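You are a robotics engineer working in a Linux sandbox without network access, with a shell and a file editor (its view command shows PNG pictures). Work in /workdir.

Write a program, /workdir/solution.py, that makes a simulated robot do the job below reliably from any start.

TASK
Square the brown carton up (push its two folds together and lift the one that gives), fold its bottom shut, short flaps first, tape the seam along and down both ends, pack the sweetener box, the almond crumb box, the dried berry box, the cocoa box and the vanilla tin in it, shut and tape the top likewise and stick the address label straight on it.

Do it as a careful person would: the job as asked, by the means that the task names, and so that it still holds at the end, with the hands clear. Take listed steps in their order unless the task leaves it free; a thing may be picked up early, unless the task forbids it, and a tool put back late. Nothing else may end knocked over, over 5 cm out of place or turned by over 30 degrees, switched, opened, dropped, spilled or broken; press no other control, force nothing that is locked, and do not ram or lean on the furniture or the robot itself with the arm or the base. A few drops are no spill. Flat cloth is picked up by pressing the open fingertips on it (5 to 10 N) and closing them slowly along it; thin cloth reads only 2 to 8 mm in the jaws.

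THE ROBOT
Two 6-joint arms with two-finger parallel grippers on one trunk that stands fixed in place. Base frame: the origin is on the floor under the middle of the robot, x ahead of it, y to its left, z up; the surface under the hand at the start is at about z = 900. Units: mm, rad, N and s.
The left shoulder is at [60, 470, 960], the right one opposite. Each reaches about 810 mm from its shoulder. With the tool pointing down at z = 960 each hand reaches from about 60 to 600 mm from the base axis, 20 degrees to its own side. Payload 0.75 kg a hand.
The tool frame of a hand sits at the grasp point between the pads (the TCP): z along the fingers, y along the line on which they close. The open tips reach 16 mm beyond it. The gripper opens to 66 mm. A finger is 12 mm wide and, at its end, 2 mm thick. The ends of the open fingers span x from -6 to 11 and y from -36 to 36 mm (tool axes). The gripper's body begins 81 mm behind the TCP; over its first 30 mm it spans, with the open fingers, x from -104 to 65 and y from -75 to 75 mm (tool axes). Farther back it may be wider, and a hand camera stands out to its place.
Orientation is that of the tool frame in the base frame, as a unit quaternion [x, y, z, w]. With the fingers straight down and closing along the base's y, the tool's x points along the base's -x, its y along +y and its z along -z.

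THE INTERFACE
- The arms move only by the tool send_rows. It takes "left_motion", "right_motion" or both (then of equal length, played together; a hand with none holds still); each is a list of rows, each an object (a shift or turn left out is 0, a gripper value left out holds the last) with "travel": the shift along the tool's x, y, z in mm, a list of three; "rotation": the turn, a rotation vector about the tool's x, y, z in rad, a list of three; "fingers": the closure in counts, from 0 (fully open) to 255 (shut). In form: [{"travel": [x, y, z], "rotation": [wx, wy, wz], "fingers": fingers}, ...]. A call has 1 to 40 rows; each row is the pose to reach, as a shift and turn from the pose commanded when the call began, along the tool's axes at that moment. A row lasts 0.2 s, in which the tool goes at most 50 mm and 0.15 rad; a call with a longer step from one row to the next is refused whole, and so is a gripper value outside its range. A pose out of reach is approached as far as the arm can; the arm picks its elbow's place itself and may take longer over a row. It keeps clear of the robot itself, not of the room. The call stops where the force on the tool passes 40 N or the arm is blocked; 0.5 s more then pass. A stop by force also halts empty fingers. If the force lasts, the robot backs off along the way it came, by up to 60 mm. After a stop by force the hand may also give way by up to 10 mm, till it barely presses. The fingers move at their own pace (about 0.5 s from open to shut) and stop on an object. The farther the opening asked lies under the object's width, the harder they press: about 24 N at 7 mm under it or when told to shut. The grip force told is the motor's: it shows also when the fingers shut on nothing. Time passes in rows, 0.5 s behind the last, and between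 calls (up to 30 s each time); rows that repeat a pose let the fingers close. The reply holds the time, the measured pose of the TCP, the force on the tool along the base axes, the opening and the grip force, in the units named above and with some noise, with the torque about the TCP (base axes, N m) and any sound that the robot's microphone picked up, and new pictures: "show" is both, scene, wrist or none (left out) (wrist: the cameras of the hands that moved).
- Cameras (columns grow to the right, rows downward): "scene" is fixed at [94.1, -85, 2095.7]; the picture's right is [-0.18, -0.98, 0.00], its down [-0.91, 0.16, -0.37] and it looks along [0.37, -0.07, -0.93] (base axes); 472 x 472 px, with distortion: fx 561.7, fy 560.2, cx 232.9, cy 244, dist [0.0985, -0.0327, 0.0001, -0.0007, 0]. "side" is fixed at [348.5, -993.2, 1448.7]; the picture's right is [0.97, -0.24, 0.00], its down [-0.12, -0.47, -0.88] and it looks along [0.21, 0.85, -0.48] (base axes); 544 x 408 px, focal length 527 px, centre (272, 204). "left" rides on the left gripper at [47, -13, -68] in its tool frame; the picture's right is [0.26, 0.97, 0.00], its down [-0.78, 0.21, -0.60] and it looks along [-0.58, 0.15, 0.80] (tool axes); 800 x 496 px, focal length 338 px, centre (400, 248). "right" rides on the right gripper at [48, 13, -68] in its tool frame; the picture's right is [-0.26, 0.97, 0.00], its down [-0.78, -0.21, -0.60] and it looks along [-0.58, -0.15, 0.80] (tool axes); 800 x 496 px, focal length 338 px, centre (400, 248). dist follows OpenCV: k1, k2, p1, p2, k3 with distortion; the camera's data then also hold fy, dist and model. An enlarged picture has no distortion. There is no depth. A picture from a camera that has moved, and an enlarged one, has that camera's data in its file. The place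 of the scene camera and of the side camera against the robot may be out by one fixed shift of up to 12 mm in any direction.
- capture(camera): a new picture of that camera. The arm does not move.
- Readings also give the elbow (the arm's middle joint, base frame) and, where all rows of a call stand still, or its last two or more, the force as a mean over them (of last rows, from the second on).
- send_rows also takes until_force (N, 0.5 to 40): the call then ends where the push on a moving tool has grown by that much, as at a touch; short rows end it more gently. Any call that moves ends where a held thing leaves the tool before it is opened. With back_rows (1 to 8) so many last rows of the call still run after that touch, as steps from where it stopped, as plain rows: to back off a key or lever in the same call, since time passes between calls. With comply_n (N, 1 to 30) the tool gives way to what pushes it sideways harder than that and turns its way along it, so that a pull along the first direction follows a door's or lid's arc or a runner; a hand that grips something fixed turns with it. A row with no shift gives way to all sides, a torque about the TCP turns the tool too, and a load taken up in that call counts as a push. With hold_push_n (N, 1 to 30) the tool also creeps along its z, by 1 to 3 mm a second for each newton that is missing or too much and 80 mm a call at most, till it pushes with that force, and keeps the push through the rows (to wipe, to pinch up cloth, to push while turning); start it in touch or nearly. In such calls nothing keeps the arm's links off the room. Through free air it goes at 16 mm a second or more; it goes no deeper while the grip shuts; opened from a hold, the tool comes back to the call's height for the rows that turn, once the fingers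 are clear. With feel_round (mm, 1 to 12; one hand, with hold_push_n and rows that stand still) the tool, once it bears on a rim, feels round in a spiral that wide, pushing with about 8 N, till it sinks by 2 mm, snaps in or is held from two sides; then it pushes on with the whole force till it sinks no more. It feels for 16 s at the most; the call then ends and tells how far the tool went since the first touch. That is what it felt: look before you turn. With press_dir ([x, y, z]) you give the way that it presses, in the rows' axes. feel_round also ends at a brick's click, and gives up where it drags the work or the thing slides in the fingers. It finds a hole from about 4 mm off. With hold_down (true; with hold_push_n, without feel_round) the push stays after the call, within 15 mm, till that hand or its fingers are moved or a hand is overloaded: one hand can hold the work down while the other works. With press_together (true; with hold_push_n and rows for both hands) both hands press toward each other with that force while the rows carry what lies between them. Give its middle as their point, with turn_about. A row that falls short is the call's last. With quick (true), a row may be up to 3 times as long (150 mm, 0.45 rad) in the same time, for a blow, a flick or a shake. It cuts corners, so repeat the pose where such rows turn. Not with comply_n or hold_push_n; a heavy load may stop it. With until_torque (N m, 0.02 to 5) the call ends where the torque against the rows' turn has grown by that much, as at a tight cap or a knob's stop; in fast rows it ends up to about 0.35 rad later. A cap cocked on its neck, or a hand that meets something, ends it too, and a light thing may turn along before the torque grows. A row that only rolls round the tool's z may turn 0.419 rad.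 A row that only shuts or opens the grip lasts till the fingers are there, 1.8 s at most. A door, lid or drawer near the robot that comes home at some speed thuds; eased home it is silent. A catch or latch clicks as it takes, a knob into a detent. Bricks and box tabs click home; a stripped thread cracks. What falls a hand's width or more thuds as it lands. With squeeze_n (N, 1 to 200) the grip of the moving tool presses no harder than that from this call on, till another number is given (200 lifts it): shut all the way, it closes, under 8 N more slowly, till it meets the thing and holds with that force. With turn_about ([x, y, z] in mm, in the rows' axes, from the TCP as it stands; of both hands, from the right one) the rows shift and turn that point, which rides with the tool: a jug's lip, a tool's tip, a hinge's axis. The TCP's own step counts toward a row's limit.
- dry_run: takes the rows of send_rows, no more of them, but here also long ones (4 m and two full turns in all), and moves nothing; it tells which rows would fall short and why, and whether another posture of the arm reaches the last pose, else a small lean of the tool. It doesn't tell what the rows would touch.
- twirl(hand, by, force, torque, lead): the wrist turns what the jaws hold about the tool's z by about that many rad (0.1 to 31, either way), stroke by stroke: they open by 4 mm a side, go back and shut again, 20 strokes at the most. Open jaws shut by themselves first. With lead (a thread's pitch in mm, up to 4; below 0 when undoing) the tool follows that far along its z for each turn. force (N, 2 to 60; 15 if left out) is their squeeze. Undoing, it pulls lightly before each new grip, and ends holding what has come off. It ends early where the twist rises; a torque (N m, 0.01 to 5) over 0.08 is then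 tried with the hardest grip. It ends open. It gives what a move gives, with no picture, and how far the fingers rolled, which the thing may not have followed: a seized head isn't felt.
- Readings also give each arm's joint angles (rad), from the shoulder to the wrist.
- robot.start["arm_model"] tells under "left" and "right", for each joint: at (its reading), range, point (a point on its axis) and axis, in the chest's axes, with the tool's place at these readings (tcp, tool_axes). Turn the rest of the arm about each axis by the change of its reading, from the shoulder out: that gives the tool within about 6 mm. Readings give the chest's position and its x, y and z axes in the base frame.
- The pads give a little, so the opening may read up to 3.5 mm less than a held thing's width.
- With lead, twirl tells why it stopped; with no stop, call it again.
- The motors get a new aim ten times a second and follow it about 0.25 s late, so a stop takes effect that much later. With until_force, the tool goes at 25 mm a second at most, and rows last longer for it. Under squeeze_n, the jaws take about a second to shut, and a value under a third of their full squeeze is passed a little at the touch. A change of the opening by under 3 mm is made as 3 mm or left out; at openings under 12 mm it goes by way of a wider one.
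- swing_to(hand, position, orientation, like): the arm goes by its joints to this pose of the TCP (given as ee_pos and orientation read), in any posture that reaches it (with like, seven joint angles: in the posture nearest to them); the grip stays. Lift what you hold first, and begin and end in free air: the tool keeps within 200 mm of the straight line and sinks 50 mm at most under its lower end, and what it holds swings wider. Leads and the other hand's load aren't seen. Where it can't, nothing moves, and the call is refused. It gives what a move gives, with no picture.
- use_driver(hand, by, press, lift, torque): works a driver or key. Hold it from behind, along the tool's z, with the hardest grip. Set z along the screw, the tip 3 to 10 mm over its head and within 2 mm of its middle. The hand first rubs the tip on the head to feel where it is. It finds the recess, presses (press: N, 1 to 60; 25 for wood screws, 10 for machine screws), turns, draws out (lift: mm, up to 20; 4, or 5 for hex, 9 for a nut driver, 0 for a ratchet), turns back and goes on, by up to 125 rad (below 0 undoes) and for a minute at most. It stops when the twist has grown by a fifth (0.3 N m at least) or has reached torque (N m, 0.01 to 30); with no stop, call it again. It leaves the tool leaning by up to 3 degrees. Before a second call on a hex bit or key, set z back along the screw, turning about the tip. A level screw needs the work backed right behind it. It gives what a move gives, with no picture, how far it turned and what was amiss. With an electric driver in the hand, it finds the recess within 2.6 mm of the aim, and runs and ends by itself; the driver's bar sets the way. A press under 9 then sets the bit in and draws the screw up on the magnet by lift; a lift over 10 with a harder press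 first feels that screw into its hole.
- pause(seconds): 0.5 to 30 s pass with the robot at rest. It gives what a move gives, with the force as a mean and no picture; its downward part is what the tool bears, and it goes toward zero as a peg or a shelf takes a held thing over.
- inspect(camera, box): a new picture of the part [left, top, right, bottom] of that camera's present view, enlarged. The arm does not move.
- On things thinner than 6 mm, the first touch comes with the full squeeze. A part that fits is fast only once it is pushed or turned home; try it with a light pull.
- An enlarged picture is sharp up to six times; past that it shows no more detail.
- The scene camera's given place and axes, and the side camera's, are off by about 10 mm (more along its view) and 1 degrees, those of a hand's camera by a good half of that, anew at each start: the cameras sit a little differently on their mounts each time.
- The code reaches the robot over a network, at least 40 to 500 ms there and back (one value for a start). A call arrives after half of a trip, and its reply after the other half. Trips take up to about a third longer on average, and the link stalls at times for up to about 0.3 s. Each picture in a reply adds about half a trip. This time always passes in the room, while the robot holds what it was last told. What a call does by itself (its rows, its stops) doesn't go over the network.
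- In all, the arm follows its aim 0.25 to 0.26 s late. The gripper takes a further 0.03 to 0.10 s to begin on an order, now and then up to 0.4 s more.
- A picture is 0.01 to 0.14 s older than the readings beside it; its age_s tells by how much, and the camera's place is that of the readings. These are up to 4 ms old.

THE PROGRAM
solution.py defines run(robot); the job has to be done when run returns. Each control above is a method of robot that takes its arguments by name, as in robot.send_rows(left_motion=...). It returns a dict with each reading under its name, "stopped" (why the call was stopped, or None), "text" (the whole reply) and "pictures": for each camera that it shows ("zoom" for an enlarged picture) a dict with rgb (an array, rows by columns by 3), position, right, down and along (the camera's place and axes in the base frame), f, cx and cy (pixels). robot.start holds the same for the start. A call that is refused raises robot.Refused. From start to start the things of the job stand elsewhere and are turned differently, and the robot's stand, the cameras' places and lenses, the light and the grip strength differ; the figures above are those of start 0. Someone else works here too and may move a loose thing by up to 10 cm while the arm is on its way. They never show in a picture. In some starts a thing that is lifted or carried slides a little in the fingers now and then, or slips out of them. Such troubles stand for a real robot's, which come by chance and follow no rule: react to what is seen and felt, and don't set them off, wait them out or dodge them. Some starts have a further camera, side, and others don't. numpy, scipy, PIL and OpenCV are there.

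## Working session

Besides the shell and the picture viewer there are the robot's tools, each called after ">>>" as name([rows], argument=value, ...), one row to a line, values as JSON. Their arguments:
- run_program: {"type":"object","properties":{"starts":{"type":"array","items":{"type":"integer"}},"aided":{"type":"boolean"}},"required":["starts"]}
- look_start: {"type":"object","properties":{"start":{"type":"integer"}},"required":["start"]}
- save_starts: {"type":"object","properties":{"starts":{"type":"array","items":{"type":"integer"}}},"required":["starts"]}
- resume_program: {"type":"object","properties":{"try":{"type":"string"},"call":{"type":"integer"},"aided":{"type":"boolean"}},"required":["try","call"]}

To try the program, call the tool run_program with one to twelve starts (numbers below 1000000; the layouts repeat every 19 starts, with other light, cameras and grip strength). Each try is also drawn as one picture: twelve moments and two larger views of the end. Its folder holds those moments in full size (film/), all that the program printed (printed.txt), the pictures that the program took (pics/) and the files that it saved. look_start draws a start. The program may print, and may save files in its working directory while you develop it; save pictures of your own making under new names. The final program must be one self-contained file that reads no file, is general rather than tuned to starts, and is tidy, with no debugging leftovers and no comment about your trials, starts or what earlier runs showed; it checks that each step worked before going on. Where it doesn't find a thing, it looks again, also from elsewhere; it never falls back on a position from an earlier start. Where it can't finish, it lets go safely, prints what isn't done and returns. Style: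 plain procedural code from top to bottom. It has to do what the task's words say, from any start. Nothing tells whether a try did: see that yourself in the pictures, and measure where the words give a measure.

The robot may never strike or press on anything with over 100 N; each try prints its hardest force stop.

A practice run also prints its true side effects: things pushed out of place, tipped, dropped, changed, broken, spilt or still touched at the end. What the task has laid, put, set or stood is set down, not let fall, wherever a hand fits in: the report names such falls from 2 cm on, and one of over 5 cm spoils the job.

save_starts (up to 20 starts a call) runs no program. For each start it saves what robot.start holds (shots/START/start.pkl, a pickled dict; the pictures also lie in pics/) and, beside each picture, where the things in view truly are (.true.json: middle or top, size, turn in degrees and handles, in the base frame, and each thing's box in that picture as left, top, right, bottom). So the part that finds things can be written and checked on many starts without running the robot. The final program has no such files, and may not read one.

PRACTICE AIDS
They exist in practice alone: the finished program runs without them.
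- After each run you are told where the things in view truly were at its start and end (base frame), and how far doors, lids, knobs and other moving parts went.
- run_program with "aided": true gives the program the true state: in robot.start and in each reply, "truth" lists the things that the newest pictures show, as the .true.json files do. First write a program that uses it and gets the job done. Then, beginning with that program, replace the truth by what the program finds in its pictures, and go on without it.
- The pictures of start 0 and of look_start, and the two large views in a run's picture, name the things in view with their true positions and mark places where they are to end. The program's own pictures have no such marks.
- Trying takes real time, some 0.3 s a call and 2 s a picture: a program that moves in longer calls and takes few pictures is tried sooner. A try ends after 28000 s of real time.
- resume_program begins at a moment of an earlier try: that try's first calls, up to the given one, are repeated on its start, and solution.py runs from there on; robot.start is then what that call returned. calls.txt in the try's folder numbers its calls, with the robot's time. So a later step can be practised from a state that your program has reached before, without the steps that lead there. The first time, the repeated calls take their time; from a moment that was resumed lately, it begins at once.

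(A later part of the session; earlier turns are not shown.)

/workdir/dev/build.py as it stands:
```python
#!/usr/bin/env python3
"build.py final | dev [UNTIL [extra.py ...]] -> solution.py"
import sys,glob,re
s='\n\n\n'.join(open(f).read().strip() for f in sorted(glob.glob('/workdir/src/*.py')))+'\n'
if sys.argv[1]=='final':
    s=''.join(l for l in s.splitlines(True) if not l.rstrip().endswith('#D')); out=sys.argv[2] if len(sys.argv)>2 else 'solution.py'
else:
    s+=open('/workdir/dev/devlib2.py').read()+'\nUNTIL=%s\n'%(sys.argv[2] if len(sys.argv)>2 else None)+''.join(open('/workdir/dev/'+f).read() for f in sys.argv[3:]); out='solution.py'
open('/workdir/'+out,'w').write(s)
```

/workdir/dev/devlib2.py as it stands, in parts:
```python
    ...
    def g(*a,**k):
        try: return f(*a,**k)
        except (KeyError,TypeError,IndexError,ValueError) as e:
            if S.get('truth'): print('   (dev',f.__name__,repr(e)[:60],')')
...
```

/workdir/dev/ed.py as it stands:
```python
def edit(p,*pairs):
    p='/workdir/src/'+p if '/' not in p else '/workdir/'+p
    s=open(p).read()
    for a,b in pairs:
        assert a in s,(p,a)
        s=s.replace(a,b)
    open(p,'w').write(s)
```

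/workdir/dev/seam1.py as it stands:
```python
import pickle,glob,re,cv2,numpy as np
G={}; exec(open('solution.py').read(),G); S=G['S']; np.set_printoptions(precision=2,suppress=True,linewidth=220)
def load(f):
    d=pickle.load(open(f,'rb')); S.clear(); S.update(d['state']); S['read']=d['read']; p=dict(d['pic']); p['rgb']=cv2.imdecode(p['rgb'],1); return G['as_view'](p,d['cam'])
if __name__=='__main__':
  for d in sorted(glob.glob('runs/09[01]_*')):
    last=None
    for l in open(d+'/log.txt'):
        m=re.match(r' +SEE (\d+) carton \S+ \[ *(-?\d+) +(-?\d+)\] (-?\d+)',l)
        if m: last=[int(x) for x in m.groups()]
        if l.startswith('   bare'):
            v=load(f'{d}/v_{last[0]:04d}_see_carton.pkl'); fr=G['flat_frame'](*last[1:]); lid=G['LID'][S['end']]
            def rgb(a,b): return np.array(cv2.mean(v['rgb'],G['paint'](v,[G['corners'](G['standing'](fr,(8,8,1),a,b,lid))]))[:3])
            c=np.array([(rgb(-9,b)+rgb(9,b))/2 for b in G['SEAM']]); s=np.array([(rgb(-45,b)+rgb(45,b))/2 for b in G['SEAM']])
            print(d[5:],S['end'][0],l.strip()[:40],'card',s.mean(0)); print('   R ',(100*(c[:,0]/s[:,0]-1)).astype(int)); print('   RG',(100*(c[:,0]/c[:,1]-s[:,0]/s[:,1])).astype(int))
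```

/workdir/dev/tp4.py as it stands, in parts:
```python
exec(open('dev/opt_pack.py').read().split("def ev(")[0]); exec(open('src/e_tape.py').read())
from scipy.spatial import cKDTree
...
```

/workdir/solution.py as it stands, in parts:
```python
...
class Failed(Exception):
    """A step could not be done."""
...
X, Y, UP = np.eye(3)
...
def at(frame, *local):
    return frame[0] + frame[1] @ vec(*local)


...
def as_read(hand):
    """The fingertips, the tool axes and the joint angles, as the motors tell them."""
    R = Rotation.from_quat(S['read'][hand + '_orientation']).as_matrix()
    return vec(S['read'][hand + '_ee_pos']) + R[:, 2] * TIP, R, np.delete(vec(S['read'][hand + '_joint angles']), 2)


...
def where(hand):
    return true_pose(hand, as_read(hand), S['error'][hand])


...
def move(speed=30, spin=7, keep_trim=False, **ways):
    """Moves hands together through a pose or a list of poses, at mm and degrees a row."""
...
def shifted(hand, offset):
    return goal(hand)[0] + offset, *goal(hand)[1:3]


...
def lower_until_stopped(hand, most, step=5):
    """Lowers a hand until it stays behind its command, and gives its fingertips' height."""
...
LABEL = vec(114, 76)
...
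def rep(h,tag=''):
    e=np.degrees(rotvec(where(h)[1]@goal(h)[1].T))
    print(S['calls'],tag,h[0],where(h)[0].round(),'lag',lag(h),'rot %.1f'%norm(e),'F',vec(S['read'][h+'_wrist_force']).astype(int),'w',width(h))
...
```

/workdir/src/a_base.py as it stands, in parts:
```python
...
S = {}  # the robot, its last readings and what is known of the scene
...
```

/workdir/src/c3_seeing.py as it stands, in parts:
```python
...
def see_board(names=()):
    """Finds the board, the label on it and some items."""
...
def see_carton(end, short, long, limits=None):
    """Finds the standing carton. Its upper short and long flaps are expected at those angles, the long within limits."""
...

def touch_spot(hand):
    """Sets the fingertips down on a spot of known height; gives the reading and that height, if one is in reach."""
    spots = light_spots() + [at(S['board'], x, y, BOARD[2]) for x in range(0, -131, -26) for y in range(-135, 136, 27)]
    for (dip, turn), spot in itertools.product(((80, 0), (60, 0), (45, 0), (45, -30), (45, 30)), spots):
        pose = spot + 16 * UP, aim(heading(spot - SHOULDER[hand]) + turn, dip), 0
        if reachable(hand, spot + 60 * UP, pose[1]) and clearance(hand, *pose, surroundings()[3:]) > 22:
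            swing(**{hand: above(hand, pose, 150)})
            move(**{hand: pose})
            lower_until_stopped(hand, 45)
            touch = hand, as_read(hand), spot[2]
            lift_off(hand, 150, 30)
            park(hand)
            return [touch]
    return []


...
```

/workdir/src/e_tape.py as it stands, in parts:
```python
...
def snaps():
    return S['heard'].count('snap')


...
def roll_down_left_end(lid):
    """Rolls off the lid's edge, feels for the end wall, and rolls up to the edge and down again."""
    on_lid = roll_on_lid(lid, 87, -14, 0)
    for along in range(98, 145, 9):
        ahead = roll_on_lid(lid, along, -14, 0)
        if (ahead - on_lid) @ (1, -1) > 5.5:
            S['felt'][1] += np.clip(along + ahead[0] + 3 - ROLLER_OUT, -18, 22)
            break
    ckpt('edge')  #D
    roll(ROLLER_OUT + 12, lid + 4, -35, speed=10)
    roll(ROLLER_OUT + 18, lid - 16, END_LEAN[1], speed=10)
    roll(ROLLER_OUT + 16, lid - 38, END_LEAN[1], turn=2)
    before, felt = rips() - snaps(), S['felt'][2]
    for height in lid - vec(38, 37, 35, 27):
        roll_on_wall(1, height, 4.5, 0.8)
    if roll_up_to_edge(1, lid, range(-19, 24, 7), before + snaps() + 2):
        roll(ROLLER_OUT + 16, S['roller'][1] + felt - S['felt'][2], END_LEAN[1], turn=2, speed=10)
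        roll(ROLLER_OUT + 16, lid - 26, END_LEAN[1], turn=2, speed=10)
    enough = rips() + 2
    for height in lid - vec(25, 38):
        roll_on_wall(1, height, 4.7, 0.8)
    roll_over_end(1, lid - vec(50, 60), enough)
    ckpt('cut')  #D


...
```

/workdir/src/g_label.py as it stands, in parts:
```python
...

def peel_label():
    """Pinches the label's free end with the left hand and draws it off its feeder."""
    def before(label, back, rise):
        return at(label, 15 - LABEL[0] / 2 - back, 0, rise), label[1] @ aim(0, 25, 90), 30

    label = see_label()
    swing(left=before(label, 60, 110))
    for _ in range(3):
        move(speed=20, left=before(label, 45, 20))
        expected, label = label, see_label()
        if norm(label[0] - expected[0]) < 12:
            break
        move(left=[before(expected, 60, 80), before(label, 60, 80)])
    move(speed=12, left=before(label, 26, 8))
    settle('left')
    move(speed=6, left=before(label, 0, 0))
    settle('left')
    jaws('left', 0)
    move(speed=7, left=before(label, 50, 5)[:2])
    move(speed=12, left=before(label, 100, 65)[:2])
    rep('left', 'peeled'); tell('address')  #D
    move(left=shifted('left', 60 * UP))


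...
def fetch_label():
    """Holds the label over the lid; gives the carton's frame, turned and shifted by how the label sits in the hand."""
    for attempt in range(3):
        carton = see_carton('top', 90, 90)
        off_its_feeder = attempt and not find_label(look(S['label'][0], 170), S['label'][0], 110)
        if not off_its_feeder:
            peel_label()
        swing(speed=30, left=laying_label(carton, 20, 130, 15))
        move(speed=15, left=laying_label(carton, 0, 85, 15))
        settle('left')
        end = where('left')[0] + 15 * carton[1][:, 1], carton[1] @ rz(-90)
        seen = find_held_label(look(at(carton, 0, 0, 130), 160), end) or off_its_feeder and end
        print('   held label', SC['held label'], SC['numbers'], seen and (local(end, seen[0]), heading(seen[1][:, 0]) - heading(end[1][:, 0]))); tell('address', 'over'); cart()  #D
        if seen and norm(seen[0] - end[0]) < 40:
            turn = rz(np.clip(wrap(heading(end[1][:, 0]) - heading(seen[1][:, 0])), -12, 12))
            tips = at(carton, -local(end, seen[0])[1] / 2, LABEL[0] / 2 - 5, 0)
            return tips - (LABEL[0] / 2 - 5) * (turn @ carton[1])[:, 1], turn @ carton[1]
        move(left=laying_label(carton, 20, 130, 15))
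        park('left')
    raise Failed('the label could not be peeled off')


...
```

```bash
cd /workdir && cat > /tmp/t1.py <<'EOF'
import sys; sys.path.insert(0,'dev')
from seam1 import *
import itertools
np.set_printoptions(precision=1,suppress=True)
for s in (47,49,52,53,54,55,56,58,60,62,64,65):
    f=[f for f in sorted(glob.glob(f'runs/092_start{s}/v_00*see_board.pkl'))][1]
    v=load(f); g=G
    for name in g['ITEMS']: assert name in S
    for hand in ('left','right'):
        spots = g['light_spots']() + [g['at'](S['board'], x, y, 14) for x in range(0, -131, -26) for y in range(-135, 136, 27)]
        for (dip, turn), (k,spot) in itertools.product(((80, 0), (60, 0), (45, 0), (45, -30), (45, 30)), enumerate(spots)):
            pose = spot + 16 * g['UP'], g['aim'](g['heading'](spot - g['SHOULDER'][hand]) + turn, dip), 0
            if g['reachable'](hand, spot + 60 * g['UP'], pose[1]) and g['clearance'](hand, *pose, g['surroundings']()[3:]) > 22:
                print(s,hand,dip,turn,k,spot,'local',g['local'](S['board'],spot),'stretch %.0f'%g['stretch'](hand,*pose[:2]),'clear',[round(g['clearance'](hand,*pose,[t])) for t in g['surroundings']()[1:]], g['inverse'](hand,*pose[:2])); break
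EOF
python3 /tmp/t1.py
```

```text
47 left 80 0 61 [342.1 -43.3 914. ] local [-130. -108.   14.] stretch 578 clear [268, 15, 124, 120, 503, 142, 141, 74, 144, 33] [ 1.1  0.7  0.8 -0.   1.4  0. ]
47 right 80 0 2 [ 396.7 -270.5  907. ] local [ -76.1 -335.4    7. ] stretch 395 clear [222, 151, 312, 330, 268, 250, 186, 274, 361, 183] [ 0.5  0.1  1.9 -0.   1.   0. ]
49 left 80 0 0 [472.2 114.4 914. ] local [ -0. -50.  14.] stretch 539 clear [162, 15, 30, 32, 546, 23, 34, 54, 118, 31] [ 0.7  0.6  1.1 -0.   1.3  0. ]
49 right 80 0 2 [ 394.1 -207.3  907. ] local [ -78.5 -371.6    7. ] stretch 425 clear [228, 183, 339, 357, 216, 288, 219, 331, 420, 238] [0.7 0.2 1.8 0.  1.  0. ]
52 left 80 0 0 [469.5 113.5 914. ] local [  0. -50.  14.] stretch 537 clear [162, 15, 30, 32, 537, 25, 59, 46, 91, 41] [ 0.7  0.6  1.2 -0.   1.3 -0. ]
52 right 80 0 2 [ 434.4 -169.   907. ] local [ -35.1 -332.5    7. ] stretch 476 clear [191, 153, 297, 318, 239, 214, 150, 262, 349, 169] [ 0.7  0.3  1.5 -0.   1.1  0. ]
53 left 60 0 26 [442.4 198.7 914. ] local [-26. 135.  14.] stretch 394 clear [187, 13, 37, 29, 746, 174, 249, 101, 27, 178] [ 0.6  0.1  1.9  0.   0.6 -0. ]
53 right 80 0 2 [ 434.1 -272.1  907. ] local [ -34.3 -335.8    7. ] stretch 424 clear [186, 150, 308, 323, 239, 225, 158, 257, 346, 163] [ 0.5  0.2  1.8 -0.   1.   0. ]
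54 left 80 0 0 [469.3 116.1 914. ] local [  0. -50.  14.] stretch 536 clear [162, 15, 30, 33, 542, 31, 79, 34, 76, 53] [0.7 0.5 1.2 0.  1.3 0. ]
54 right 80 0 2 [ 435.7 -168.7  907. ] local [ -34.6 -334.7    7. ] stretch 478 clear [189, 154, 301, 321, 241, 200, 139, 245, 332, 152] [ 0.7  0.3  1.5  0.   1.1 -0. ]
55 left 80 0 61 [341.4 -41.2 914. ] local [-130. -108.   14.] stretch 576 clear [269, 15, 125, 120, 472, 156, 151, 88, 159, 51] [ 1.1  0.7  0.8  0.   1.4 -0. ]
55 right 80 0 2 [ 435.5 -267.9  907. ] local [ -34.1 -333.9    7. ] stretch 427 clear [188, 149, 306, 321, 239, 257, 188, 288, 377, 194] [ 0.5  0.2  1.8 -0.   1.   0. ]
56 left 80 0 1 [461.3  53.2 914. ] local [ -10. -110.   14.] stretch 571 clear [172, 15, 65, 84, 474, 58, 26, 85, 165, 32] [ 0.8  0.7  0.9 -0.   1.4 -0. ]
56 right 80 0 2 [ 436.2 -168.2  907. ] local [ -34.  -331.6    7. ] stretch 478 clear [191, 152, 297, 317, 240, 235, 168, 288, 376, 193] [ 0.7  0.3  1.5  0.   1.1 -0. ]
58 left 80 0 37 [418.8 197.9 914. ] local [-52. 135.  14.] stretch 451 clear [209, 15, 43, 30, 705, 169, 234, 109, 37, 184] [ 0.6  0.2  1.7  0.   1.1 -0. ]
58 right 80 0 2 [ 435.  -209.1  907. ] local [ -37.3 -272.1    7. ] stretch 455 clear [190, 104, 243, 263, 282, 148, 103, 178, 261, 94] [ 0.6  0.3  1.6  0.   1.1 -0. ]
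60 left 60 0 26 [495.  250.4 914. ] local [-26. 135.  14.] stretch 411 clear [187, 13, 39, 30, 721, 181, 248, 97, 28, 174] [ 0.5  0.2  1.9 -0.   0.6  0. ]
60 right 80 0 2 [ 480.8 -212.1  907. ] local [ -41.4 -327.4    7. ] stretch 489 clear [192, 146, 300, 318, 233, 209, 146, 246, 333, 153] [ 0.5  0.4  1.5 -0.   1.1 -0. ]
62 left 80 0 20 [444.3  38.9 914. ] local [-26. -27.  14.] stretch 570 clear [186, 15, 32, 28, 570, 33, 62, 42, 89, 36] [ 0.8  0.7  0.9  0.   1.4 -0. ]
62 right 80 0 2 [ 442.6 -274.   907. ] local [ -28.3 -339.9    7. ] stretch 430 clear [180, 153, 309, 325, 247, 246, 178, 290, 377, 193] [ 0.5  0.2  1.8 -0.   1.   0. ]
64 left 80 0 20 [442.5  33.5 914. ] local [-26. -27.  14.] stretch 573 clear [185, 15, 32, 28, 523, 47, 102, 23, 60, 58] [ 0.9  0.7  0.9 -0.   1.4  0. ]
64 right 80 0 1 [459.2 -49.4 914. ] local [ -10. -110.   14.] stretch 572 clear [171, 15, 95, 108, 431, 33, 31, 82, 137, 30] [ 0.8  0.7  0.9 -0.   1.4  0. ]
65 left 80 0 9 [440.2  23.5 914. ] local [  0. -27.  14.] stretch 579 clear [162, 15, 25, 28, 529, 27, 61, 45, 85, 43] [ 0.9  0.8  0.8 -0.   1.4  0. ]
65 right 80 0 1 [430.  -59.5 914. ] local [ -10. -110.   14.] stretch 547 clear [172, 15, 94, 108, 439, 69, 38, 99, 170, 33] [ 0.8  0.6  1.1  0.   1.3 -0. ]
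```

```bash
cd /workdir && grep -n -B12 -A6 "STOP 226" runs/092_start53/log.txt | cut -c1-200; echo; grep -B14 -A3 "broken off" runs/092_start47/log.txt | cut -c1-200; echo; grep -h " in -\?[0-9.]* r \| stood r" runs/092_start*/log.txt | awk '{print $2,$3}' | tr '\n' ';'; echo; grep -c "pick " runs/092_start*/log.txt | tr '\n' ' '; grep -h "HEARD" runs/092_start*/log.txt | awk '{$1="";$2="";print}' | tr ',' '\n' | sed 's/^ *//' | sort | uniq -c
```

```text
115-   SEE 203 tape gun 0.9 [ 471 -651] 1 err [ 2 -1] 0.7
116-   ahead [-2.3 -6.5  0. ] None 0.55
117-213 gun r [ 432. -671.  914.] lag [-0.5 -1.  -0.8] rot 0.4 F [ 1 -1  2] w 22.5
118-     red tape gun [470.0, -646.0, 929.0] 0.0 0
119-214 lifted r [ 433. -670. 1062.] lag [-0.2  1.  -3.1] rot 0.7 F [  0   0 -10] w 21.9
120-     red tape gun [468.0, -642.0, 1068.0] 3.0 11
121-   SEE 218 held gun 0.89 [ 588 -454] 112 err [-0. -0. -1.] rot [ 2. -1.  1.] [-4.2 10.7  2.4 -1.7 -8.4]
122-CKPT gunbottom 218 t 549.5 cpu 46 03:03:39
123-    seam l in carton [  6.5  73.  168.6] lag [ 7.2  3.7 -0.5] F [ -7 -17  34]
124-    224  C[ 328 -276 1021] y-49 t90 Bb=90 Bw=90 Fb=90 Lb=92 Lw=90 Rb=92
125-CKPT hoverbottom 224 t 567.9 cpu 46 03:04:12
126-   225 [-134, 123, 44, [0, 0], 0, [0, 0, 0], [0, 0, 0]] lag [ 1. -2. -4.] true [  -3. -140.  119.] yaw -2 lean 42 moved [2. 3.] 1 w 21.9
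127:  STOP 226 stopped in row 1 (left hand): the force on the tool passed its limit at 40 N (the readings are from after the stop); the commanded pose is now the measured one
128-  HEARD 227 rip
129-   227 [-120, 123, 44, [5, 0], 0, [0, 0, 0], [1, -2, -4]] lag [ 0.  3. -2.] true [  -4. -120.  131.] yaw -1 lean 44 moved [1. 9.] 1 w 21.9
130-   228 [-120, 126, 44, [5, 0], 0, [0, 4, 0], [1, -2, -4]] lag [-1.  1. -3.] true [   2. -119.  134.] yaw -1 lean 44 moved [0. 9.] -0 w 21.9
131-  HEARD 229 rip
132-   229 [-120, 138, 44, [5, 0], 0, [0, 7, 0], [1, -2, -4]] lag [-4.  2.  1.] true [  -1. -117.  147.] yaw -1 lean 42 moved [0. 9.] -0 w 22.2
133-   230 [-120, 149, 44, [5, 0], 0, [0, 10, 0], [1, -2, -4]] lag [-4.  2.  3.] true [  -5. -118.  157.] yaw 1 lean 41 moved [-0. 11.] -0 w 22.2

   289 [120, 134, -84, [-4, 0], 2, [0, 3, -3], [2, -1, 0]] lag [ 2. -2. -2.] true [  0. 122. 139.] yaw 1 lean -87 moved [-3.  2.] 0 w 22.0
   290 [120, 136, -84, [-4, 0], 2, [0, 2, -3], [2, -1, 0]] lag [ 1. -1. -1.] true [ -0. 122. 139.] yaw 1 lean -86 moved [-3.  2.] 0 w 22.0
   291 [120, 144, -84, [-4, 0], 2, [0, 2, -3], [2, -1, 0]] lag [ 1. -2. -2.] true [ -0. 122. 145.] yaw 1 lean -85 moved [-3.  1.] 0 w 22.0
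  HEARD 292 rip
   292 [120, 152, -84, [-4, 0], 2, [0, 1, -3], [2, -1, 0]] lag [ 1. -2. -1.] true [ -1. 123. 150.] yaw 1 lean -84 moved [-3.  1.] 0 w 22.4
   293 [120, 159, -84, [-4, 0], 2, [0, 1, -3], [2, -1, 0]] lag [ 0. -2. -1.] true [ -1. 123. 157.] yaw 1 lean -84 moved [-3.  1.] 0 w 22.4
   294 [120, 166, -84, [-4, 0], 2, [0, 1, -3], [2, -1, 0]] lag [ 0. -2. -0.] true [ -1. 123. 165.] yaw 1 lean -84 moved [-3.  1.] 0 w 22.4
  HEARD 295 rip
   295 [120, 173, -84, [-4, 0], 2, [0, 1, -3], [2, -1, 0]] lag [-1. -7.  3.] true [ -3. 116. 177.] yaw 0 lean -85 moved [-3.  1.] 0 w 22.4
   296 [120, 146, -84, [-5, 0], 2, [0, 1, -3], [2, -1, 0]] lag [ 0. -9. 16.] true [  0. 113. 179.] yaw 1 lean -91 moved [-3.  1.] 0 w 22.0
   297 [120, 133, -84, [-5, 0], 2, [0, -5, -3], [2, -1, 0]] lag [  0. -12.  17.] true [  0. 102. 180.] yaw 0 lean -96 moved [-3.  1.] 0 w 22.8
   298 [120, 121, -84, [-5, 0], 2, [0, -13, -3], [2, -1, 0]] lag [  1. -11.  25.] true [ -3.  96. 181.] yaw -0 lean -98 moved [-3.  1.] 0 w 23.6
  HEARD 299 rip
   299 [120, 111, -84, [-5, 0], 2, [0, -20, -3], [2, -1, 0]] lag [  3. -10.  28.] true [-10.  89. 181.] yaw -3 lean -100 moved [-4.  2.] 0 w 25.2
Taping was broken off: the tape gun is caught
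   heard 18 1
  HEARD 300 rip
  HEARD 301 snap

stood r;in -0.7;in -5.2;in -1.0;in 1.6;in -8.2;stood r;in -0.7;in 0.7;in -0.5;in 0.4;in -4.3;stood r;in -0.2;in 6.6;in 0.3;in 1.0;in -3.3;stood r;in -0.8;in -4.3;in -0.2;in 2.9;in -10.5;stood r;in -1.0;in -0.2;in 0.2;in 0.1;in -8.3;stood r;stood r;in 1.2;in 0.4;in 0.3;in -0.1;in -9.1;stood r;in -0.7;in -0.3;in -0.6;in -0.1;in -3.8;stood r;in 1.8;in 2.0;in 0.1;in 0.5;in 0.3;stood r;in -0.3;in 0.1;in 3.2;in 1.2;in 0.2;stood r;in 0.4;in -3.6;in 0.4;in 0.9;in -9.0;stood r;in 1.9;in -1.1;in 3.5;in 0.7;in -4.3;
runs/092_start47/log.txt:10 runs/092_start49/log.txt:10 runs/092_start52/log.txt:11 runs/092_start53/log.txt:10 runs/092_start54/log.txt:12 runs/092_start55/log.txt:0 runs/092_start56/log.txt:15 runs/092_start58/log.txt:10 runs/092_start60/log.txt:11 runs/092_start62/log.txt:10 runs/092_start64/log.txt:10 runs/092_start65/log.txt:8     418 rip
     41 snap
```

View /workdir/runs/092_start56/film.png

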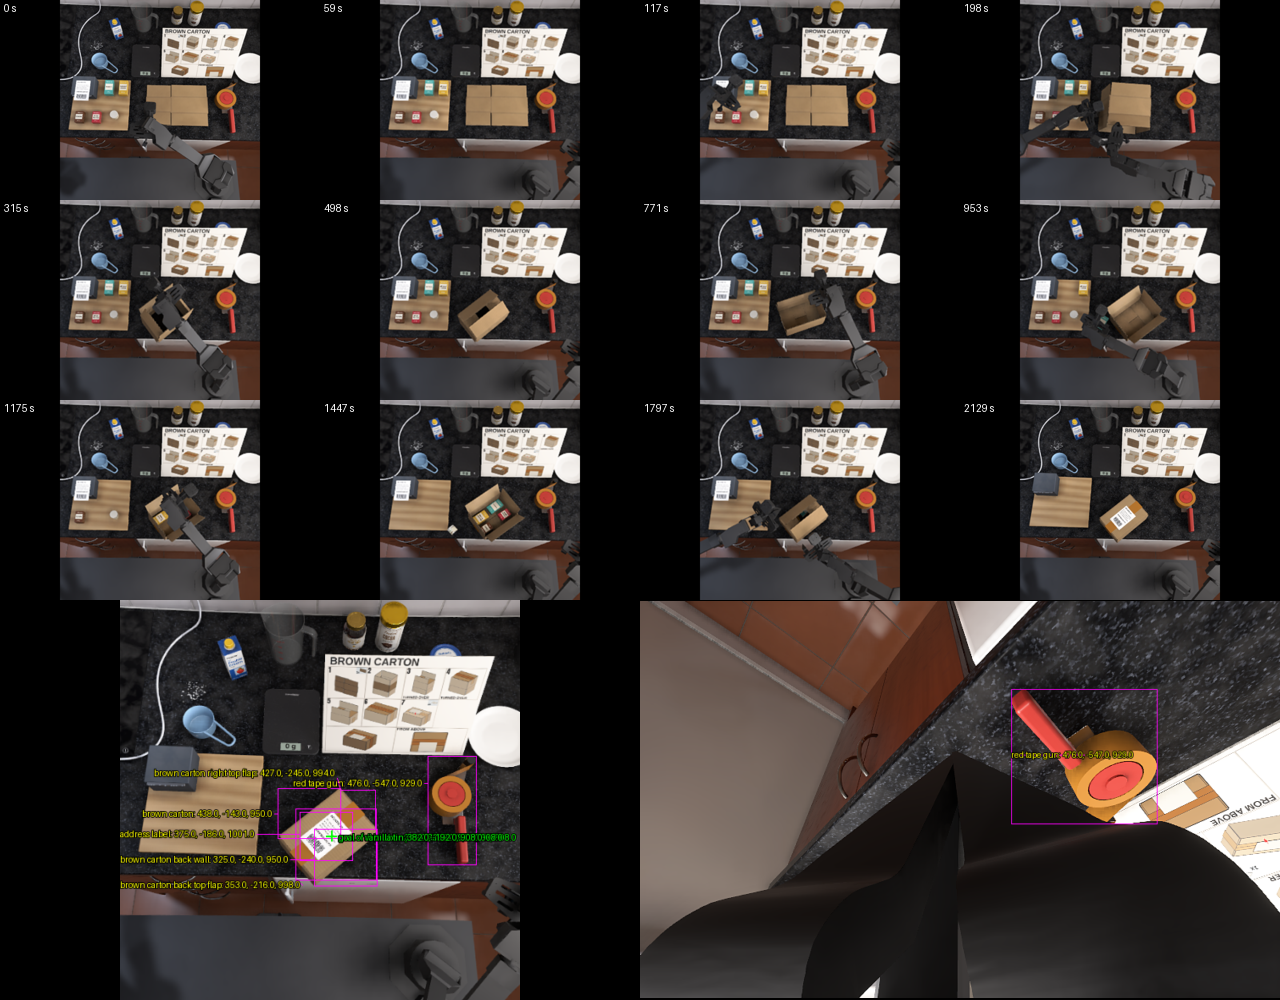

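```bash
cd /workdir && cat > /tmp/e5.py <<'EOF'
exec(open('dev/ed.py').read())
edit('c3_seeing.py',
('''def touch_spot(hand):''','''def reading_at_touch(hand):
    """Lowers a hand until two steps take it no farther, as friction alone may hold it back for one."""
    readings = []
    for _ in range(12):
        move(speed=5, keep_trim=True, **{hand: shifted(hand, -5 * UP)})
        readings.append(as_read(hand))
        rep(hand, 'touch %.1f' % where(hand)[0][2])  #D
        if len(readings) > 3 and readings[-3][0][2] - readings[-1][0][2] < 4 or S.get('dry') and len(readings) > 3:  #D
            return readings[-2]  #D
        if len(readings) > 3 and readings[-3][0][2] - readings[-1][0][2] < 4:
            return readings[-2]
    raise Failed(f'the {hand} hand met nothing below it')


def touch_spot(hand):'''),
('''            lower_until_stopped(hand, 45)
            touch = hand, as_read(hand), spot[2]''','''            touch = hand, reading_at_touch(hand), spot[2]'''))
edit('g_label.py',
('''def peel_label():
    """Pinches the label's free end with the left hand and draws it off its feeder."""
    def before(label, back, rise):
        return at(label, 15 - LABEL[0] / 2 - back, 0, rise),''','''def peel_label(higher):
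    """Pinches the label's free end with the left hand, held that much higher, and draws it off its feeder."""
    def before(label, back, rise):
        return at(label, 15 - LABEL[0] / 2 - back, 0, rise + higher),'''),
('''    for attempt in range(3):
        carton = see_carton('top', 90, 90)
        off_its_feeder = attempt and''','''    for attempt, higher in enumerate((0, -7, 7, -14)):
        carton = see_carton('top', 90, 90)
        off_its_feeder = attempt and'''),
('''            peel_label()''','''            peel_label(higher)'''))
edit('e_tape.py',
('''before + snaps() + 2):''','''before + snaps() + 2) or S['roller'][1] > lid:'''))
EOF
python3 /tmp/e5.py && python3 dev/build.py dev && SEED=2 python3 dev/dry.py 10 | tail -3 | cut -c1-400; python3 dev/build.py dev 0; grep -n "^UNTIL" solution.py
```

```text
10 [(16, 2)] 538 calls 1766s ok reading_at_tou/lboard=-5 reading_at_tou/lfeeder=10 lift_off/lboard=-1 reading_at_tou/rtable=2 stand_bottom_u/rlean=7 roll/Gleft40=17 roll/Gleft60=10 roll/Gleft80=10 roll/Gleft100=19 roll/Gleft120=22 withdraw_gun/Gleft120=21 pick/llean=8 peel_label/lfeeder=7
2631:UNTIL=0
```

>>> run_program(starts=[52,53,54,55,56,47], aided=true)

```text
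start 52: the program ran to its end; ended at 136 s after 65 calls; force stops 0; side effects: none; picture: runs/093_start52/film.png
truly, at the start (base frame, mm): brown carton middle [474.0, -195.0, 902.0], turned -90.0 degrees; sweetener box middle [560.0, 120.0, 932.0], turned -90.0 degrees; brown carton inside top [432.0, -195.0, 976.0], turned -90.0 degrees; almond crumb box middle [560.0, 40.0, 932.0], turned -90.0 degrees; dried berry box middle [385.0, 175.0, 931.0], turned -90.0 degrees; cocoa box middle [385.0, 265.0, 931.0], turned -90.0 degrees; vanilla tin middle [400.0, 80.0, 934.0], turned -90.0 degrees; address label middle [521.0, 250.0, 989.0], turned -90.0 degrees; brown carton left bottom flap middle [393.0, -162.0, 908.0], turned to 0.0 degrees (shut 90.0, open 0.0); brown carton front bottom flap middle [389.0, -195.0, 902.0], turned to 0.0 degrees (shut 90.0, open 0.0); brown carton left wall middle [474.0, -162.0, 908.0], turned to 2.0 degrees (shut 90.0, open 0.0); brown carton back bottom flap middle [389.0, -340.0, 911.0], turned to 0.0 degrees (shut 90.0, open 0.0); brown carton right bottom flap middle [393.0, -373.0, 904.0], turned to -0.0 degrees (shut 90.0, open 0.0); brown carton left top flap middle [556.0, -162.0, 908.0], turned to 0.0 degrees (shut 90.0, open 0.0); brown carton back wall middle [474.0, -340.0, 911.0], turned to 178.0 degrees (shut 90.0, open 0.0); brown carton front top flap middle [560.0, -195.0, 902.0], turned to 0.0 degrees (shut 90.0, open 0.0)
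truly, at the end (base frame, mm): brown carton middle [474.0, -195.0, 902.0], turned -90.0 degrees; sweetener box middle [560.0, 120.0, 932.0], turned -90.0 degrees; brown carton inside top [432.0, -195.0, 976.0], turned -90.0 degrees; almond crumb box middle [560.0, 40.0, 932.0], turned -90.0 degrees; dried berry box middle [385.0, 175.0, 931.0], turned -90.0 degrees; cocoa box middle [385.0, 265.0, 931.0], turned -90.0 degrees; vanilla tin middle [400.0, 80.0, 934.0], turned -90.0 degrees; address label middle [521.0, 250.0, 989.0], turned -90.0 degrees; brown carton right bottom flap middle [393.0, -373.0, 904.0], turned to -0.0 degrees (shut 90.0, open 0.0); red tape gun middle [469.0, -550.0, 929.0], turned 0.0 degrees; brown carton back bottom flap middle [389.0, -340.0, 911.0], turned to 0.0 degrees (shut 90.0, open 0.0); brown carton right wall middle [475.0, -373.0, 904.0], turned to 2.0 degrees (shut 90.0, open 0.0); brown carton back wall middle [475.0, -340.0, 911.0], turned to 178.0 degrees (shut 90.0, open 0.0)
truly, parts that move: brown carton left bottom flap turns from 90 (shut) to 0 (open) degrees: 0 at the start, 0 to 0 on the way, 0 at the end; brown carton front bottom flap turns from 90 (shut) to 0 (open) degrees: 0 at the start, 0 to 0.1 on the way, 0.1 at the end; brown carton left wall turns from 90 (shut) to 0 (open) degrees: 2 at the start, 2 to 2 on the way, 2 at the end; brown carton back bottom flap turns from 90 (shut) to 0 (open) degrees: 0 at the start, 0 to 0 on the way, 0 at the end; brown carton right bottom flap turns from 90 (shut) to 0 (open) degrees: -0 at the start, -0 to -0 on the way, -0 at the end; brown carton left top flap turns from 90 (shut) to 0 (open) degrees: 0 at the start, 0 to 0 on the way, 0 at the end; brown carton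 back wall turns from 90 (shut) to 0 (open) degrees: 178 at the start, 178 to 178 on the way, 178 at the end; brown carton front top flap turns from 90 (shut) to 0 (open) degrees: 0 at the start, 0 to 0 on the way, 0 at the end

start 53: the program ran to its end; ended at 133 s after 65 calls; force stops 0; side effects: none; picture: runs/093_start53/film.png
truly, at the start (base frame, mm): brown carton middle [474.0, -295.0, 902.0], turned -90.0 degrees; sweetener box middle [560.0, 20.0, 932.0], turned -90.0 degrees; brown carton inside top [432.0, -295.0, 976.0], turned -90.0 degrees; almond crumb box middle [560.0, -60.0, 932.0], turned -90.0 degrees; dried berry box middle [385.0, 75.0, 931.0], turned -90.0 degrees; cocoa box middle [385.0, 165.0, 931.0], turned -90.0 degrees; vanilla tin middle [400.0, -20.0, 934.0], turned -90.0 degrees; address label middle [521.0, 150.0, 989.0], turned -90.0 degrees; brown carton left bottom flap middle [393.0, -262.0, 908.0], turned to 0.0 degrees (shut 90.0, open 0.0); brown carton front bottom flap middle [389.0, -295.0, 902.0], turned to 0.0 degrees (shut 90.0, open 0.0); brown carton left wall middle [474.0, -262.0, 908.0], turned to 2.0 degrees (shut 90.0, open 0.0); beater middle [656.0, 659.0, 1045.0], turned 1.0 degrees; back left ring key middle [644.0, 459.0, 903.0], slid to -0.0 (shut 0.0, open 2.0); front left ring key middle [644.0, 485.0, 903.0], slid to -0.0 (shut 0.0, open 2.0); brown carton back bottom flap middle [389.0, -440.0, 911.0], turned to 0.0 degrees (shut 90.0, open 0.0); front right ring key middle [644.0, 433.0, 903.0], slid to -0.0 (shut 0.0, open 2.0)
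truly, at the end (base frame, mm): brown carton middle [475.0, -295.0, 902.0], turned -90.0 degrees; sweetener box middle [560.0, 20.0, 932.0], turned -90.0 degrees; brown carton inside top [433.0, -294.0, 976.0], turned -90.0 degrees; almond crumb box middle [560.0, -60.0, 932.0], turned -90.0 degrees; dried berry box middle [385.0, 75.0, 931.0], turned -90.0 degrees; cocoa box middle [385.0, 165.0, 931.0], turned -90.0 degrees; vanilla tin middle [400.0, -20.0, 934.0], turned -90.0 degrees; address label middle [521.0, 150.0, 989.0], turned -90.0 degrees; brown carton right bottom flap middle [394.0, -472.0, 904.0], turned to -0.0 degrees (shut 90.0, open 0.0); brown carton back bottom flap middle [390.0, -439.0, 911.0], turned to 0.0 degrees (shut 90.0, open 0.0); brown carton right wall middle [475.0, -472.0, 904.0], turned to 2.0 degrees (shut 90.0, open 0.0); red tape gun middle [469.0, -650.0, 929.0], turned 0.0 degrees; brown carton back wall middle [475.0, -439.0, 911.0], turned to 178.0 degrees (shut 90.0, open 0.0); brown carton front bottom flap middle [390.0, -294.0, 902.0], turned to 0.1 degrees (shut 90.0, open 0.0); brown carton left bottom flap middle [394.0, -262.0, 908.0], turned to 0.2 degrees (shut 90.0, open 0.0)
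truly, parts that move: brown carton left bottom flap turns from 90 (shut) to 0 (open) degrees: 0 at the start, 0 to 0.2 on the way, 0.2 at the end; brown carton front bottom flap turns from 90 (shut) to 0 (open) degrees: 0 at the start, 0 to 0.1 on the way, 0.1 at the end; brown carton left wall turns from 90 (shut) to 0 (open) degrees: 2 at the start, 2 to 2 on the way, 2 at the end; back left ring key slides from 0 (shut) to 2 (open) mm: -0 at the start, -0 to -0 on the way, -0 at the end; front left ring key slides from 0 (shut) to 2 (open) mm: -0 at the start, -0 to -0 on the way, -0 at the end; brown carton back bottom flap turns from 90 (shut) to 0 (open) degrees: 0 at the start, 0 to 0 on the way, 0 at the end; front right ring key slides from 0 (shut) to 2 (open) mm: -0 at the start, -0 to -0 on the way, -0 at the end; brown carton right bottom flap turns from 90 (shut) to 0 (open) degrees: -0 at the start, -0 to -0 on the way, -0 at the end

start 54: the program ran to its end; ended at 125 s after 65 calls; force stops 0; side effects: none; picture: runs/093_start54/film.png
truly, at the start (base frame, mm): brown carton middle [475.0, -195.0, 902.0], turned -90.0 degrees; sweetener box middle [560.0, 120.0, 932.0], turned -90.0 degrees; brown carton inside top [432.0, -195.0, 976.0], turned -90.0 degrees; almond crumb box middle [560.0, 40.0, 932.0], turned -90.0 degrees; dried berry box middle [385.0, 175.0, 931.0], turned -90.0 degrees; cocoa box middle [385.0, 265.0, 931.0], turned -90.0 degrees; vanilla tin middle [400.0, 80.0, 934.0], turned -90.0 degrees; address label middle [521.0, 250.0, 989.0], turned -90.0 degrees; brown carton left bottom flap middle [393.0, -162.0, 908.0], turned to 0.0 degrees (shut 90.0, open 0.0); brown carton front bottom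 flap middle [389.0, -195.0, 902.0], turned to 0.0 degrees (shut 90.0, open 0.0); brown carton left wall middle [475.0, -162.0, 908.0], turned to 2.0 degrees (shut 90.0, open 0.0); brown carton back bottom flap middle [389.0, -340.0, 911.0], turned to 0.0 degrees (shut 90.0, open 0.0); brown carton left top flap middle [556.0, -162.0, 908.0], turned to 0.0 degrees (shut 90.0, open 0.0); brown carton right bottom flap middle [393.0, -373.0, 904.0], turned to -0.0 degrees (shut 90.0, open 0.0); brown carton front top flap middle [560.0, -195.0, 902.0], turned to 0.0 degrees (shut 90.0, open 0.0); brown carton back wall middle [475.0, -340.0, 911.0], turned to 178.0 degrees (shut 90.0, open 0.0)
truly, at the end (base frame, mm): brown carton middle [476.0, -194.0, 902.0], turned -90.0 degrees; sweetener box middle [560.0, 120.0, 932.0], turned -90.0 degrees; brown carton inside top [434.0, -194.0, 976.0], turned -90.0 degrees; almond crumb box middle [560.0, 40.0, 932.0], turned -90.0 degrees; dried berry box middle [385.0, 175.0, 931.0], turned -90.0 degrees; cocoa box middle [385.0, 265.0, 931.0], turned -90.0 degrees; vanilla tin middle [400.0, 80.0, 934.0], turned -90.0 degrees; address label middle [521.0, 250.0, 989.0], turned -90.0 degrees; brown carton right bottom flap middle [394.0, -371.0, 904.0], turned to -0.0 degrees (shut 90.0, open 0.0); red tape gun middle [470.0, -550.0, 929.0], turned 0.0 degrees; brown carton back bottom flap middle [391.0, -339.0, 911.0], turned to 0.0 degrees (shut 90.0, open 0.0); brown carton right wall middle [476.0, -372.0, 904.0], turned to 2.0 degrees (shut 90.0, open 0.0); brown carton back wall middle [476.0, -339.0, 911.0], turned to 178.0 degrees (shut 90.0, open 0.0)
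truly, parts that move: brown carton left bottom flap turns from 90 (shut) to 0 (open) degrees: 0 at the start, 0 to 0.2 on the way, 0.2 at the end; brown carton front bottom flap turns from 90 (shut) to 0 (open) degrees: 0 at the start, 0 to 0.1 on the way, 0.1 at the end; brown carton left wall turns from 90 (shut) to 0 (open) degrees: 2 at the start, 2 to 2 on the way, 2 at the end; brown carton back bottom flap turns from 90 (shut) to 0 (open) degrees: 0 at the start, 0 to 0 on the way, 0 at the end; brown carton left top flap turns from 90 (shut) to 0 (open) degrees: 0 at the start, 0 to 0 on the way, 0 at the end; brown carton right bottom flap turns from 90 (shut) to 0 (open) degrees: -0 at the start, -0 to -0 on the way, -0 at the end; brown carton front top flap turns from 90 (shut) to 0 (open) degrees: 0 at the start, 0 to 0 on the way, 0 at the end; brown carton back wall turns from 90 (shut) to 0 (open) degrees: 178 at the start, 178 to 178 on the way, 178 at the end

start 55: the program ran to its end; ended at 116 s after 66 calls; force stops 0; side effects: none; picture: runs/093_start55/film.png
truly, at the start (base frame, mm): brown carton middle [475.0, -295.0, 902.0], turned -90.0 degrees; sweetener box middle [560.0, 20.0, 932.0], turned -90.0 degrees; brown carton inside top [432.0, -295.0, 976.0], turned -90.0 degrees; almond crumb box middle [560.0, -60.0, 932.0], turned -90.0 degrees; dried berry box middle [385.0, 75.0, 931.0], turned -90.0 degrees; cocoa box middle [385.0, 165.0, 931.0], turned -90.0 degrees; vanilla tin middle [400.0, -20.0, 934.0], turned -90.0 degrees; address label middle [521.0, 150.0, 989.0], turned -90.0 degrees; brown carton left bottom flap middle [393.0, -262.0, 908.0], turned to 0.0 degrees (shut 90.0, open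 0.0); brown carton front bottom flap middle [389.0, -295.0, 902.0], turned to 0.0 degrees (shut 90.0, open 0.0); brown carton left wall middle [475.0, -262.0, 908.0], turned to 2.0 degrees (shut 90.0, open 0.0); beater middle [656.0, 659.0, 1045.0], turned 1.0 degrees; brown carton left top flap middle [556.0, -262.0, 908.0], turned to 0.0 degrees (shut 90.0, open 0.0); brown carton back bottom flap middle [389.0, -440.0, 911.0], turned to 0.0 degrees (shut 90.0, open 0.0); brown carton front top flap middle [560.0, -295.0, 902.0], turned to 0.0 degrees (shut 90.0, open 0.0); pastry board middle [470.0, 65.0, 907.0], turned -90.0 degrees
truly, at the end (base frame, mm): brown carton middle [476.0, -294.0, 902.0], turned -90.0 degrees; sweetener box middle [560.0, 20.0, 932.0], turned -90.0 degrees; brown carton inside top [433.0, -294.0, 976.0], turned -90.0 degrees; almond crumb box middle [560.0, -60.0, 932.0], turned -90.0 degrees; dried berry box middle [385.0, 75.0, 931.0], turned -90.0 degrees; cocoa box middle [385.0, 165.0, 931.0], turned -90.0 degrees; vanilla tin middle [400.0, -20.0, 934.0], turned -90.0 degrees; address label middle [521.0, 150.0, 989.0], turned -90.0 degrees; brown carton right bottom flap middle [394.0, -472.0, 904.0], turned to -0.0 degrees (shut 90.0, open 0.0); brown carton back bottom flap middle [390.0, -439.0, 911.0], turned to 0.0 degrees (shut 90.0, open 0.0); brown carton right wall middle [475.0, -472.0, 904.0], turned to 2.0 degrees (shut 90.0, open 0.0); red tape gun middle [470.0, -650.0, 929.0], turned 0.0 degrees; brown carton back wall middle [475.0, -439.0, 911.0], turned to 178.0 degrees (shut 90.0, open 0.0); brown carton front bottom flap middle [390.0, -294.0, 902.0], turned to 0.1 degrees (shut 90.0, open 0.0); brown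 carton left bottom flap middle [394.0, -262.0, 908.0], turned to 0.3 degrees (shut 90.0, open 0.0)
truly, parts that move: brown carton left bottom flap turns from 90 (shut) to 0 (open) degrees: 0 at the start, 0 to 0.3 on the way, 0.3 at the end; brown carton front bottom flap turns from 90 (shut) to 0 (open) degrees: 0 at the start, 0 to 0.1 on the way, 0.1 at the end; brown carton left wall turns from 90 (shut) to 0 (open) degrees: 2 at the start, 2 to 2 on the way, 2 at the end; brown carton left top flap turns from 90 (shut) to 0 (open) degrees: 0 at the start, 0 to 0 on the way, 0 at the end; brown carton back bottom flap turns from 90 (shut) to 0 (open) degrees: 0 at the start, 0 to 0 on the way, 0 at the end; brown carton front top flap turns from 90 (shut) to 0 (open) degrees: 0 at the start, 0 to 0 on the way, 0 at the end; brown carton right bottom flap turns from 90 (shut) to 0 (open) degrees: -0 at the start, -0 to -0 on the way, -0 at the end; brown carton right wall turns from 90 (shut) to 0 (open) degrees: 2 at the start, 2 to 2 on the way, 2 at the end

start 56: the program ran to its end; ended at 151 s after 67 calls; force stops 0; side effects: none; picture: runs/093_start56/film.png
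truly, at the start (base frame, mm): brown carton middle [474.0, -195.0, 902.0], turned -90.0 degrees; sweetener box middle [560.0, 120.0, 932.0], turned -90.0 degrees; brown carton inside top [432.0, -195.0, 976.0], turned -90.0 degrees; almond crumb box middle [560.0, 40.0, 932.0], turned -90.0 degrees; dried berry box middle [385.0, 175.0, 931.0], turned -90.0 degrees; cocoa box middle [385.0, 265.0, 931.0], turned -90.0 degrees; vanilla tin middle [400.0, 80.0, 934.0], turned -90.0 degrees; address label middle [521.0, 250.0, 989.0], turned -90.0 degrees; brown carton left bottom flap middle [393.0, -162.0, 908.0], turned to 0.0 degrees (shut 90.0, open 0.0); brown carton front bottom flap middle [389.0, -195.0, 902.0], turned to 0.0 degrees (shut 90.0, open 0.0); brown carton left wall middle [474.0, -162.0, 908.0], turned to 2.0 degrees (shut 90.0, open 0.0); brown carton back bottom flap middle [389.0, -340.0, 911.0], turned to 0.0 degrees (shut 90.0, open 0.0); brown carton right bottom flap middle [393.0, -373.0, 904.0], turned to -0.0 degrees (shut 90.0, open 0.0); brown carton left top flap middle [556.0, -162.0, 908.0], turned to 0.0 degrees (shut 90.0, open 0.0); brown carton back wall middle [474.0, -340.0, 911.0], turned to 178.0 degrees (shut 90.0, open 0.0); brown carton front top flap middle [560.0, -195.0, 902.0], turned to 0.0 degrees (shut 90.0, open 0.0)
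truly, at the end (base frame, mm): brown carton middle [475.0, -194.0, 902.0], turned -90.0 degrees; sweetener box middle [560.0, 120.0, 932.0], turned -90.0 degrees; brown carton inside top [433.0, -194.0, 976.0], turned -90.0 degrees; almond crumb box middle [560.0, 40.0, 932.0], turned -90.0 degrees; dried berry box middle [385.0, 175.0, 931.0], turned -90.0 degrees; cocoa box middle [385.0, 265.0, 931.0], turned -90.0 degrees; vanilla tin middle [400.0, 80.0, 934.0], turned -90.0 degrees; address label middle [521.0, 250.0, 989.0], turned -90.0 degrees; brown carton right bottom flap middle [394.0, -372.0, 904.0], turned to -0.0 degrees (shut 90.0, open 0.0); red tape gun middle [469.0, -550.0, 929.0], turned 0.0 degrees; brown carton back bottom flap middle [390.0, -339.0, 911.0], turned to 0.0 degrees (shut 90.0, open 0.0); brown carton right wall middle [475.0, -372.0, 904.0], turned to 2.0 degrees (shut 90.0, open 0.0); brown carton back wall middle [475.0, -339.0, 911.0], turned to 178.0 degrees (shut 90.0, open 0.0)
truly, parts that move: brown carton left bottom flap turns from 90 (shut) to 0 (open) degrees: 0 at the start, 0 to 0.3 on the way, 0.3 at the end; brown carton front bottom flap turns from 90 (shut) to 0 (open) degrees: 0 at the start, 0 to 0.1 on the way, 0.1 at the end; brown carton left wall turns from 90 (shut) to 0 (open) degrees: 2 at the start, 2 to 2 on the way, 2 at the end; brown carton back bottom flap turns from 90 (shut) to 0 (open) degrees: 0 at the start, 0 to 0 on the way, 0 at the end; brown carton right bottom flap turns from 90 (shut) to 0 (open) degrees: -0 at the start, -0 to -0 on the way, -0 at the end; brown carton left top flap turns from 90 (shut) to 0 (open) degrees: 0 at the start, 0 to 0 on the way, 0 at the end; brown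 carton back wall turns from 90 (shut) to 0 (open) degrees: 178 at the start, 178 to 178 on the way, 178 at the end; brown carton front top flap turns from 90 (shut) to 0 (open) degrees: 0 at the start, 0 to 0 on the way, 0 at the end

start 47: the program ran to its end; ended at 125 s after 63 calls; force stops 0; side effects: none; picture: runs/093_start47/film.png
truly, at the start (base frame, mm): brown carton middle [440.0, -281.0, 902.0], turned -70.0 degrees; sweetener box middle [560.0, 20.0, 932.0], turned -90.0 degrees; brown carton inside top [400.0, -295.0, 976.0], turned -70.0 degrees; almond crumb box middle [560.0, -60.0, 932.0], turned -90.0 degrees; dried berry box middle [385.0, 75.0, 931.0], turned -90.0 degrees; cocoa box middle [385.0, 165.0, 931.0], turned -90.0 degrees; vanilla tin middle [400.0, -20.0, 934.0], turned -90.0 degrees; address label middle [521.0, 150.0, 989.0], turned -90.0 degrees; brown carton left bottom flap middle [352.0, -278.0, 908.0], turned to 0.0 degrees (shut 90.0, open 0.0); brown carton left wall middle [429.0, -250.0, 908.0], turned to 2.0 degrees (shut 90.0, open 0.0); brown carton front bottom flap middle [360.0, -310.0, 902.0], turned to 0.0 degrees (shut 90.0, open 0.0); brown carton left top flap middle [505.0, -223.0, 908.0], turned to 0.0 degrees (shut 90.0, open 0.0); brown carton front top flap middle [520.0, -252.0, 902.0], turned to 0.0 degrees (shut 90.0, open 0.0); beater middle [656.0, 659.0, 1045.0], turned 1.0 degrees; back left ring key middle [644.0, 459.0, 903.0], slid to -0.0 (shut 0.0, open 2.0); front left ring key middle [644.0, 485.0, 903.0], slid to -0.0 (shut 0.0, open 2.0)
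truly, at the end (base frame, mm): brown carton middle [440.0, -281.0, 902.0], turned -70.0 degrees; sweetener box middle [560.0, 20.0, 932.0], turned -90.0 degrees; brown carton inside top [401.0, -295.0, 976.0], turned -70.0 degrees; almond crumb box middle [560.0, -60.0, 932.0], turned -90.0 degrees; dried berry box middle [385.0, 75.0, 931.0], turned -90.0 degrees; cocoa box middle [385.0, 165.0, 931.0], turned -90.0 degrees; vanilla tin middle [400.0, -20.0, 934.0], turned -90.0 degrees; address label middle [521.0, 150.0, 989.0], turned -90.0 degrees; brown carton back bottom flap middle [409.0, -446.0, 911.0], turned to 0.0 degrees (shut 90.0, open 0.0); brown carton right bottom flap middle [424.0, -475.0, 904.0], turned to -0.0 degrees (shut 90.0, open 0.0); red tape gun middle [454.0, -678.0, 929.0], turned 4.0 degrees; brown carton front bottom flap middle [360.0, -309.0, 902.0], turned to 0.1 degrees (shut 90.0, open 0.0); brown carton left bottom flap middle [353.0, -277.0, 908.0], turned to 0.2 degrees (shut 90.0, open 0.0); brown carton back wall middle [489.0, -417.0, 911.0], turned to 178.0 degrees (shut 90.0, open 0.0); brown carton right wall middle [500.0, -448.0, 904.0], turned to 2.0 degrees (shut 90.0, open 0.0)
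truly, parts that move: brown carton left bottom flap turns from 90 (shut) to 0 (open) degrees: 0 at the start, 0 to 0.2 on the way, 0.2 at the end; brown carton left wall turns from 90 (shut) to 0 (open) degrees: 2 at the start, 2 to 2 on the way, 2 at the end; brown carton front bottom flap turns from 90 (shut) to 0 (open) degrees: 0 at the start, 0 to 0.1 on the way, 0.1 at the end; brown carton left top flap turns from 90 (shut) to 0 (open) degrees: 0 at the start, 0 to 0 on the way, 0 at the end; brown carton front top flap turns from 90 (shut) to 0 (open) degrees: 0 at the start, 0 to 0 on the way, 0 at the end; back left ring key slides from 0 (shut) to 2 (open) mm: -0 at the start, -0 to -0 on the way, -0 at the end; front left ring key slides from 0 (shut) to 2 (open) mm: -0 at the start, -0 to -0 on the way, -0 at the end; brown carton back bottom flap turns from 90 (shut) to 0 (open) degrees: 0 at the start, 0 to 0 on the way, 0 at the end
```

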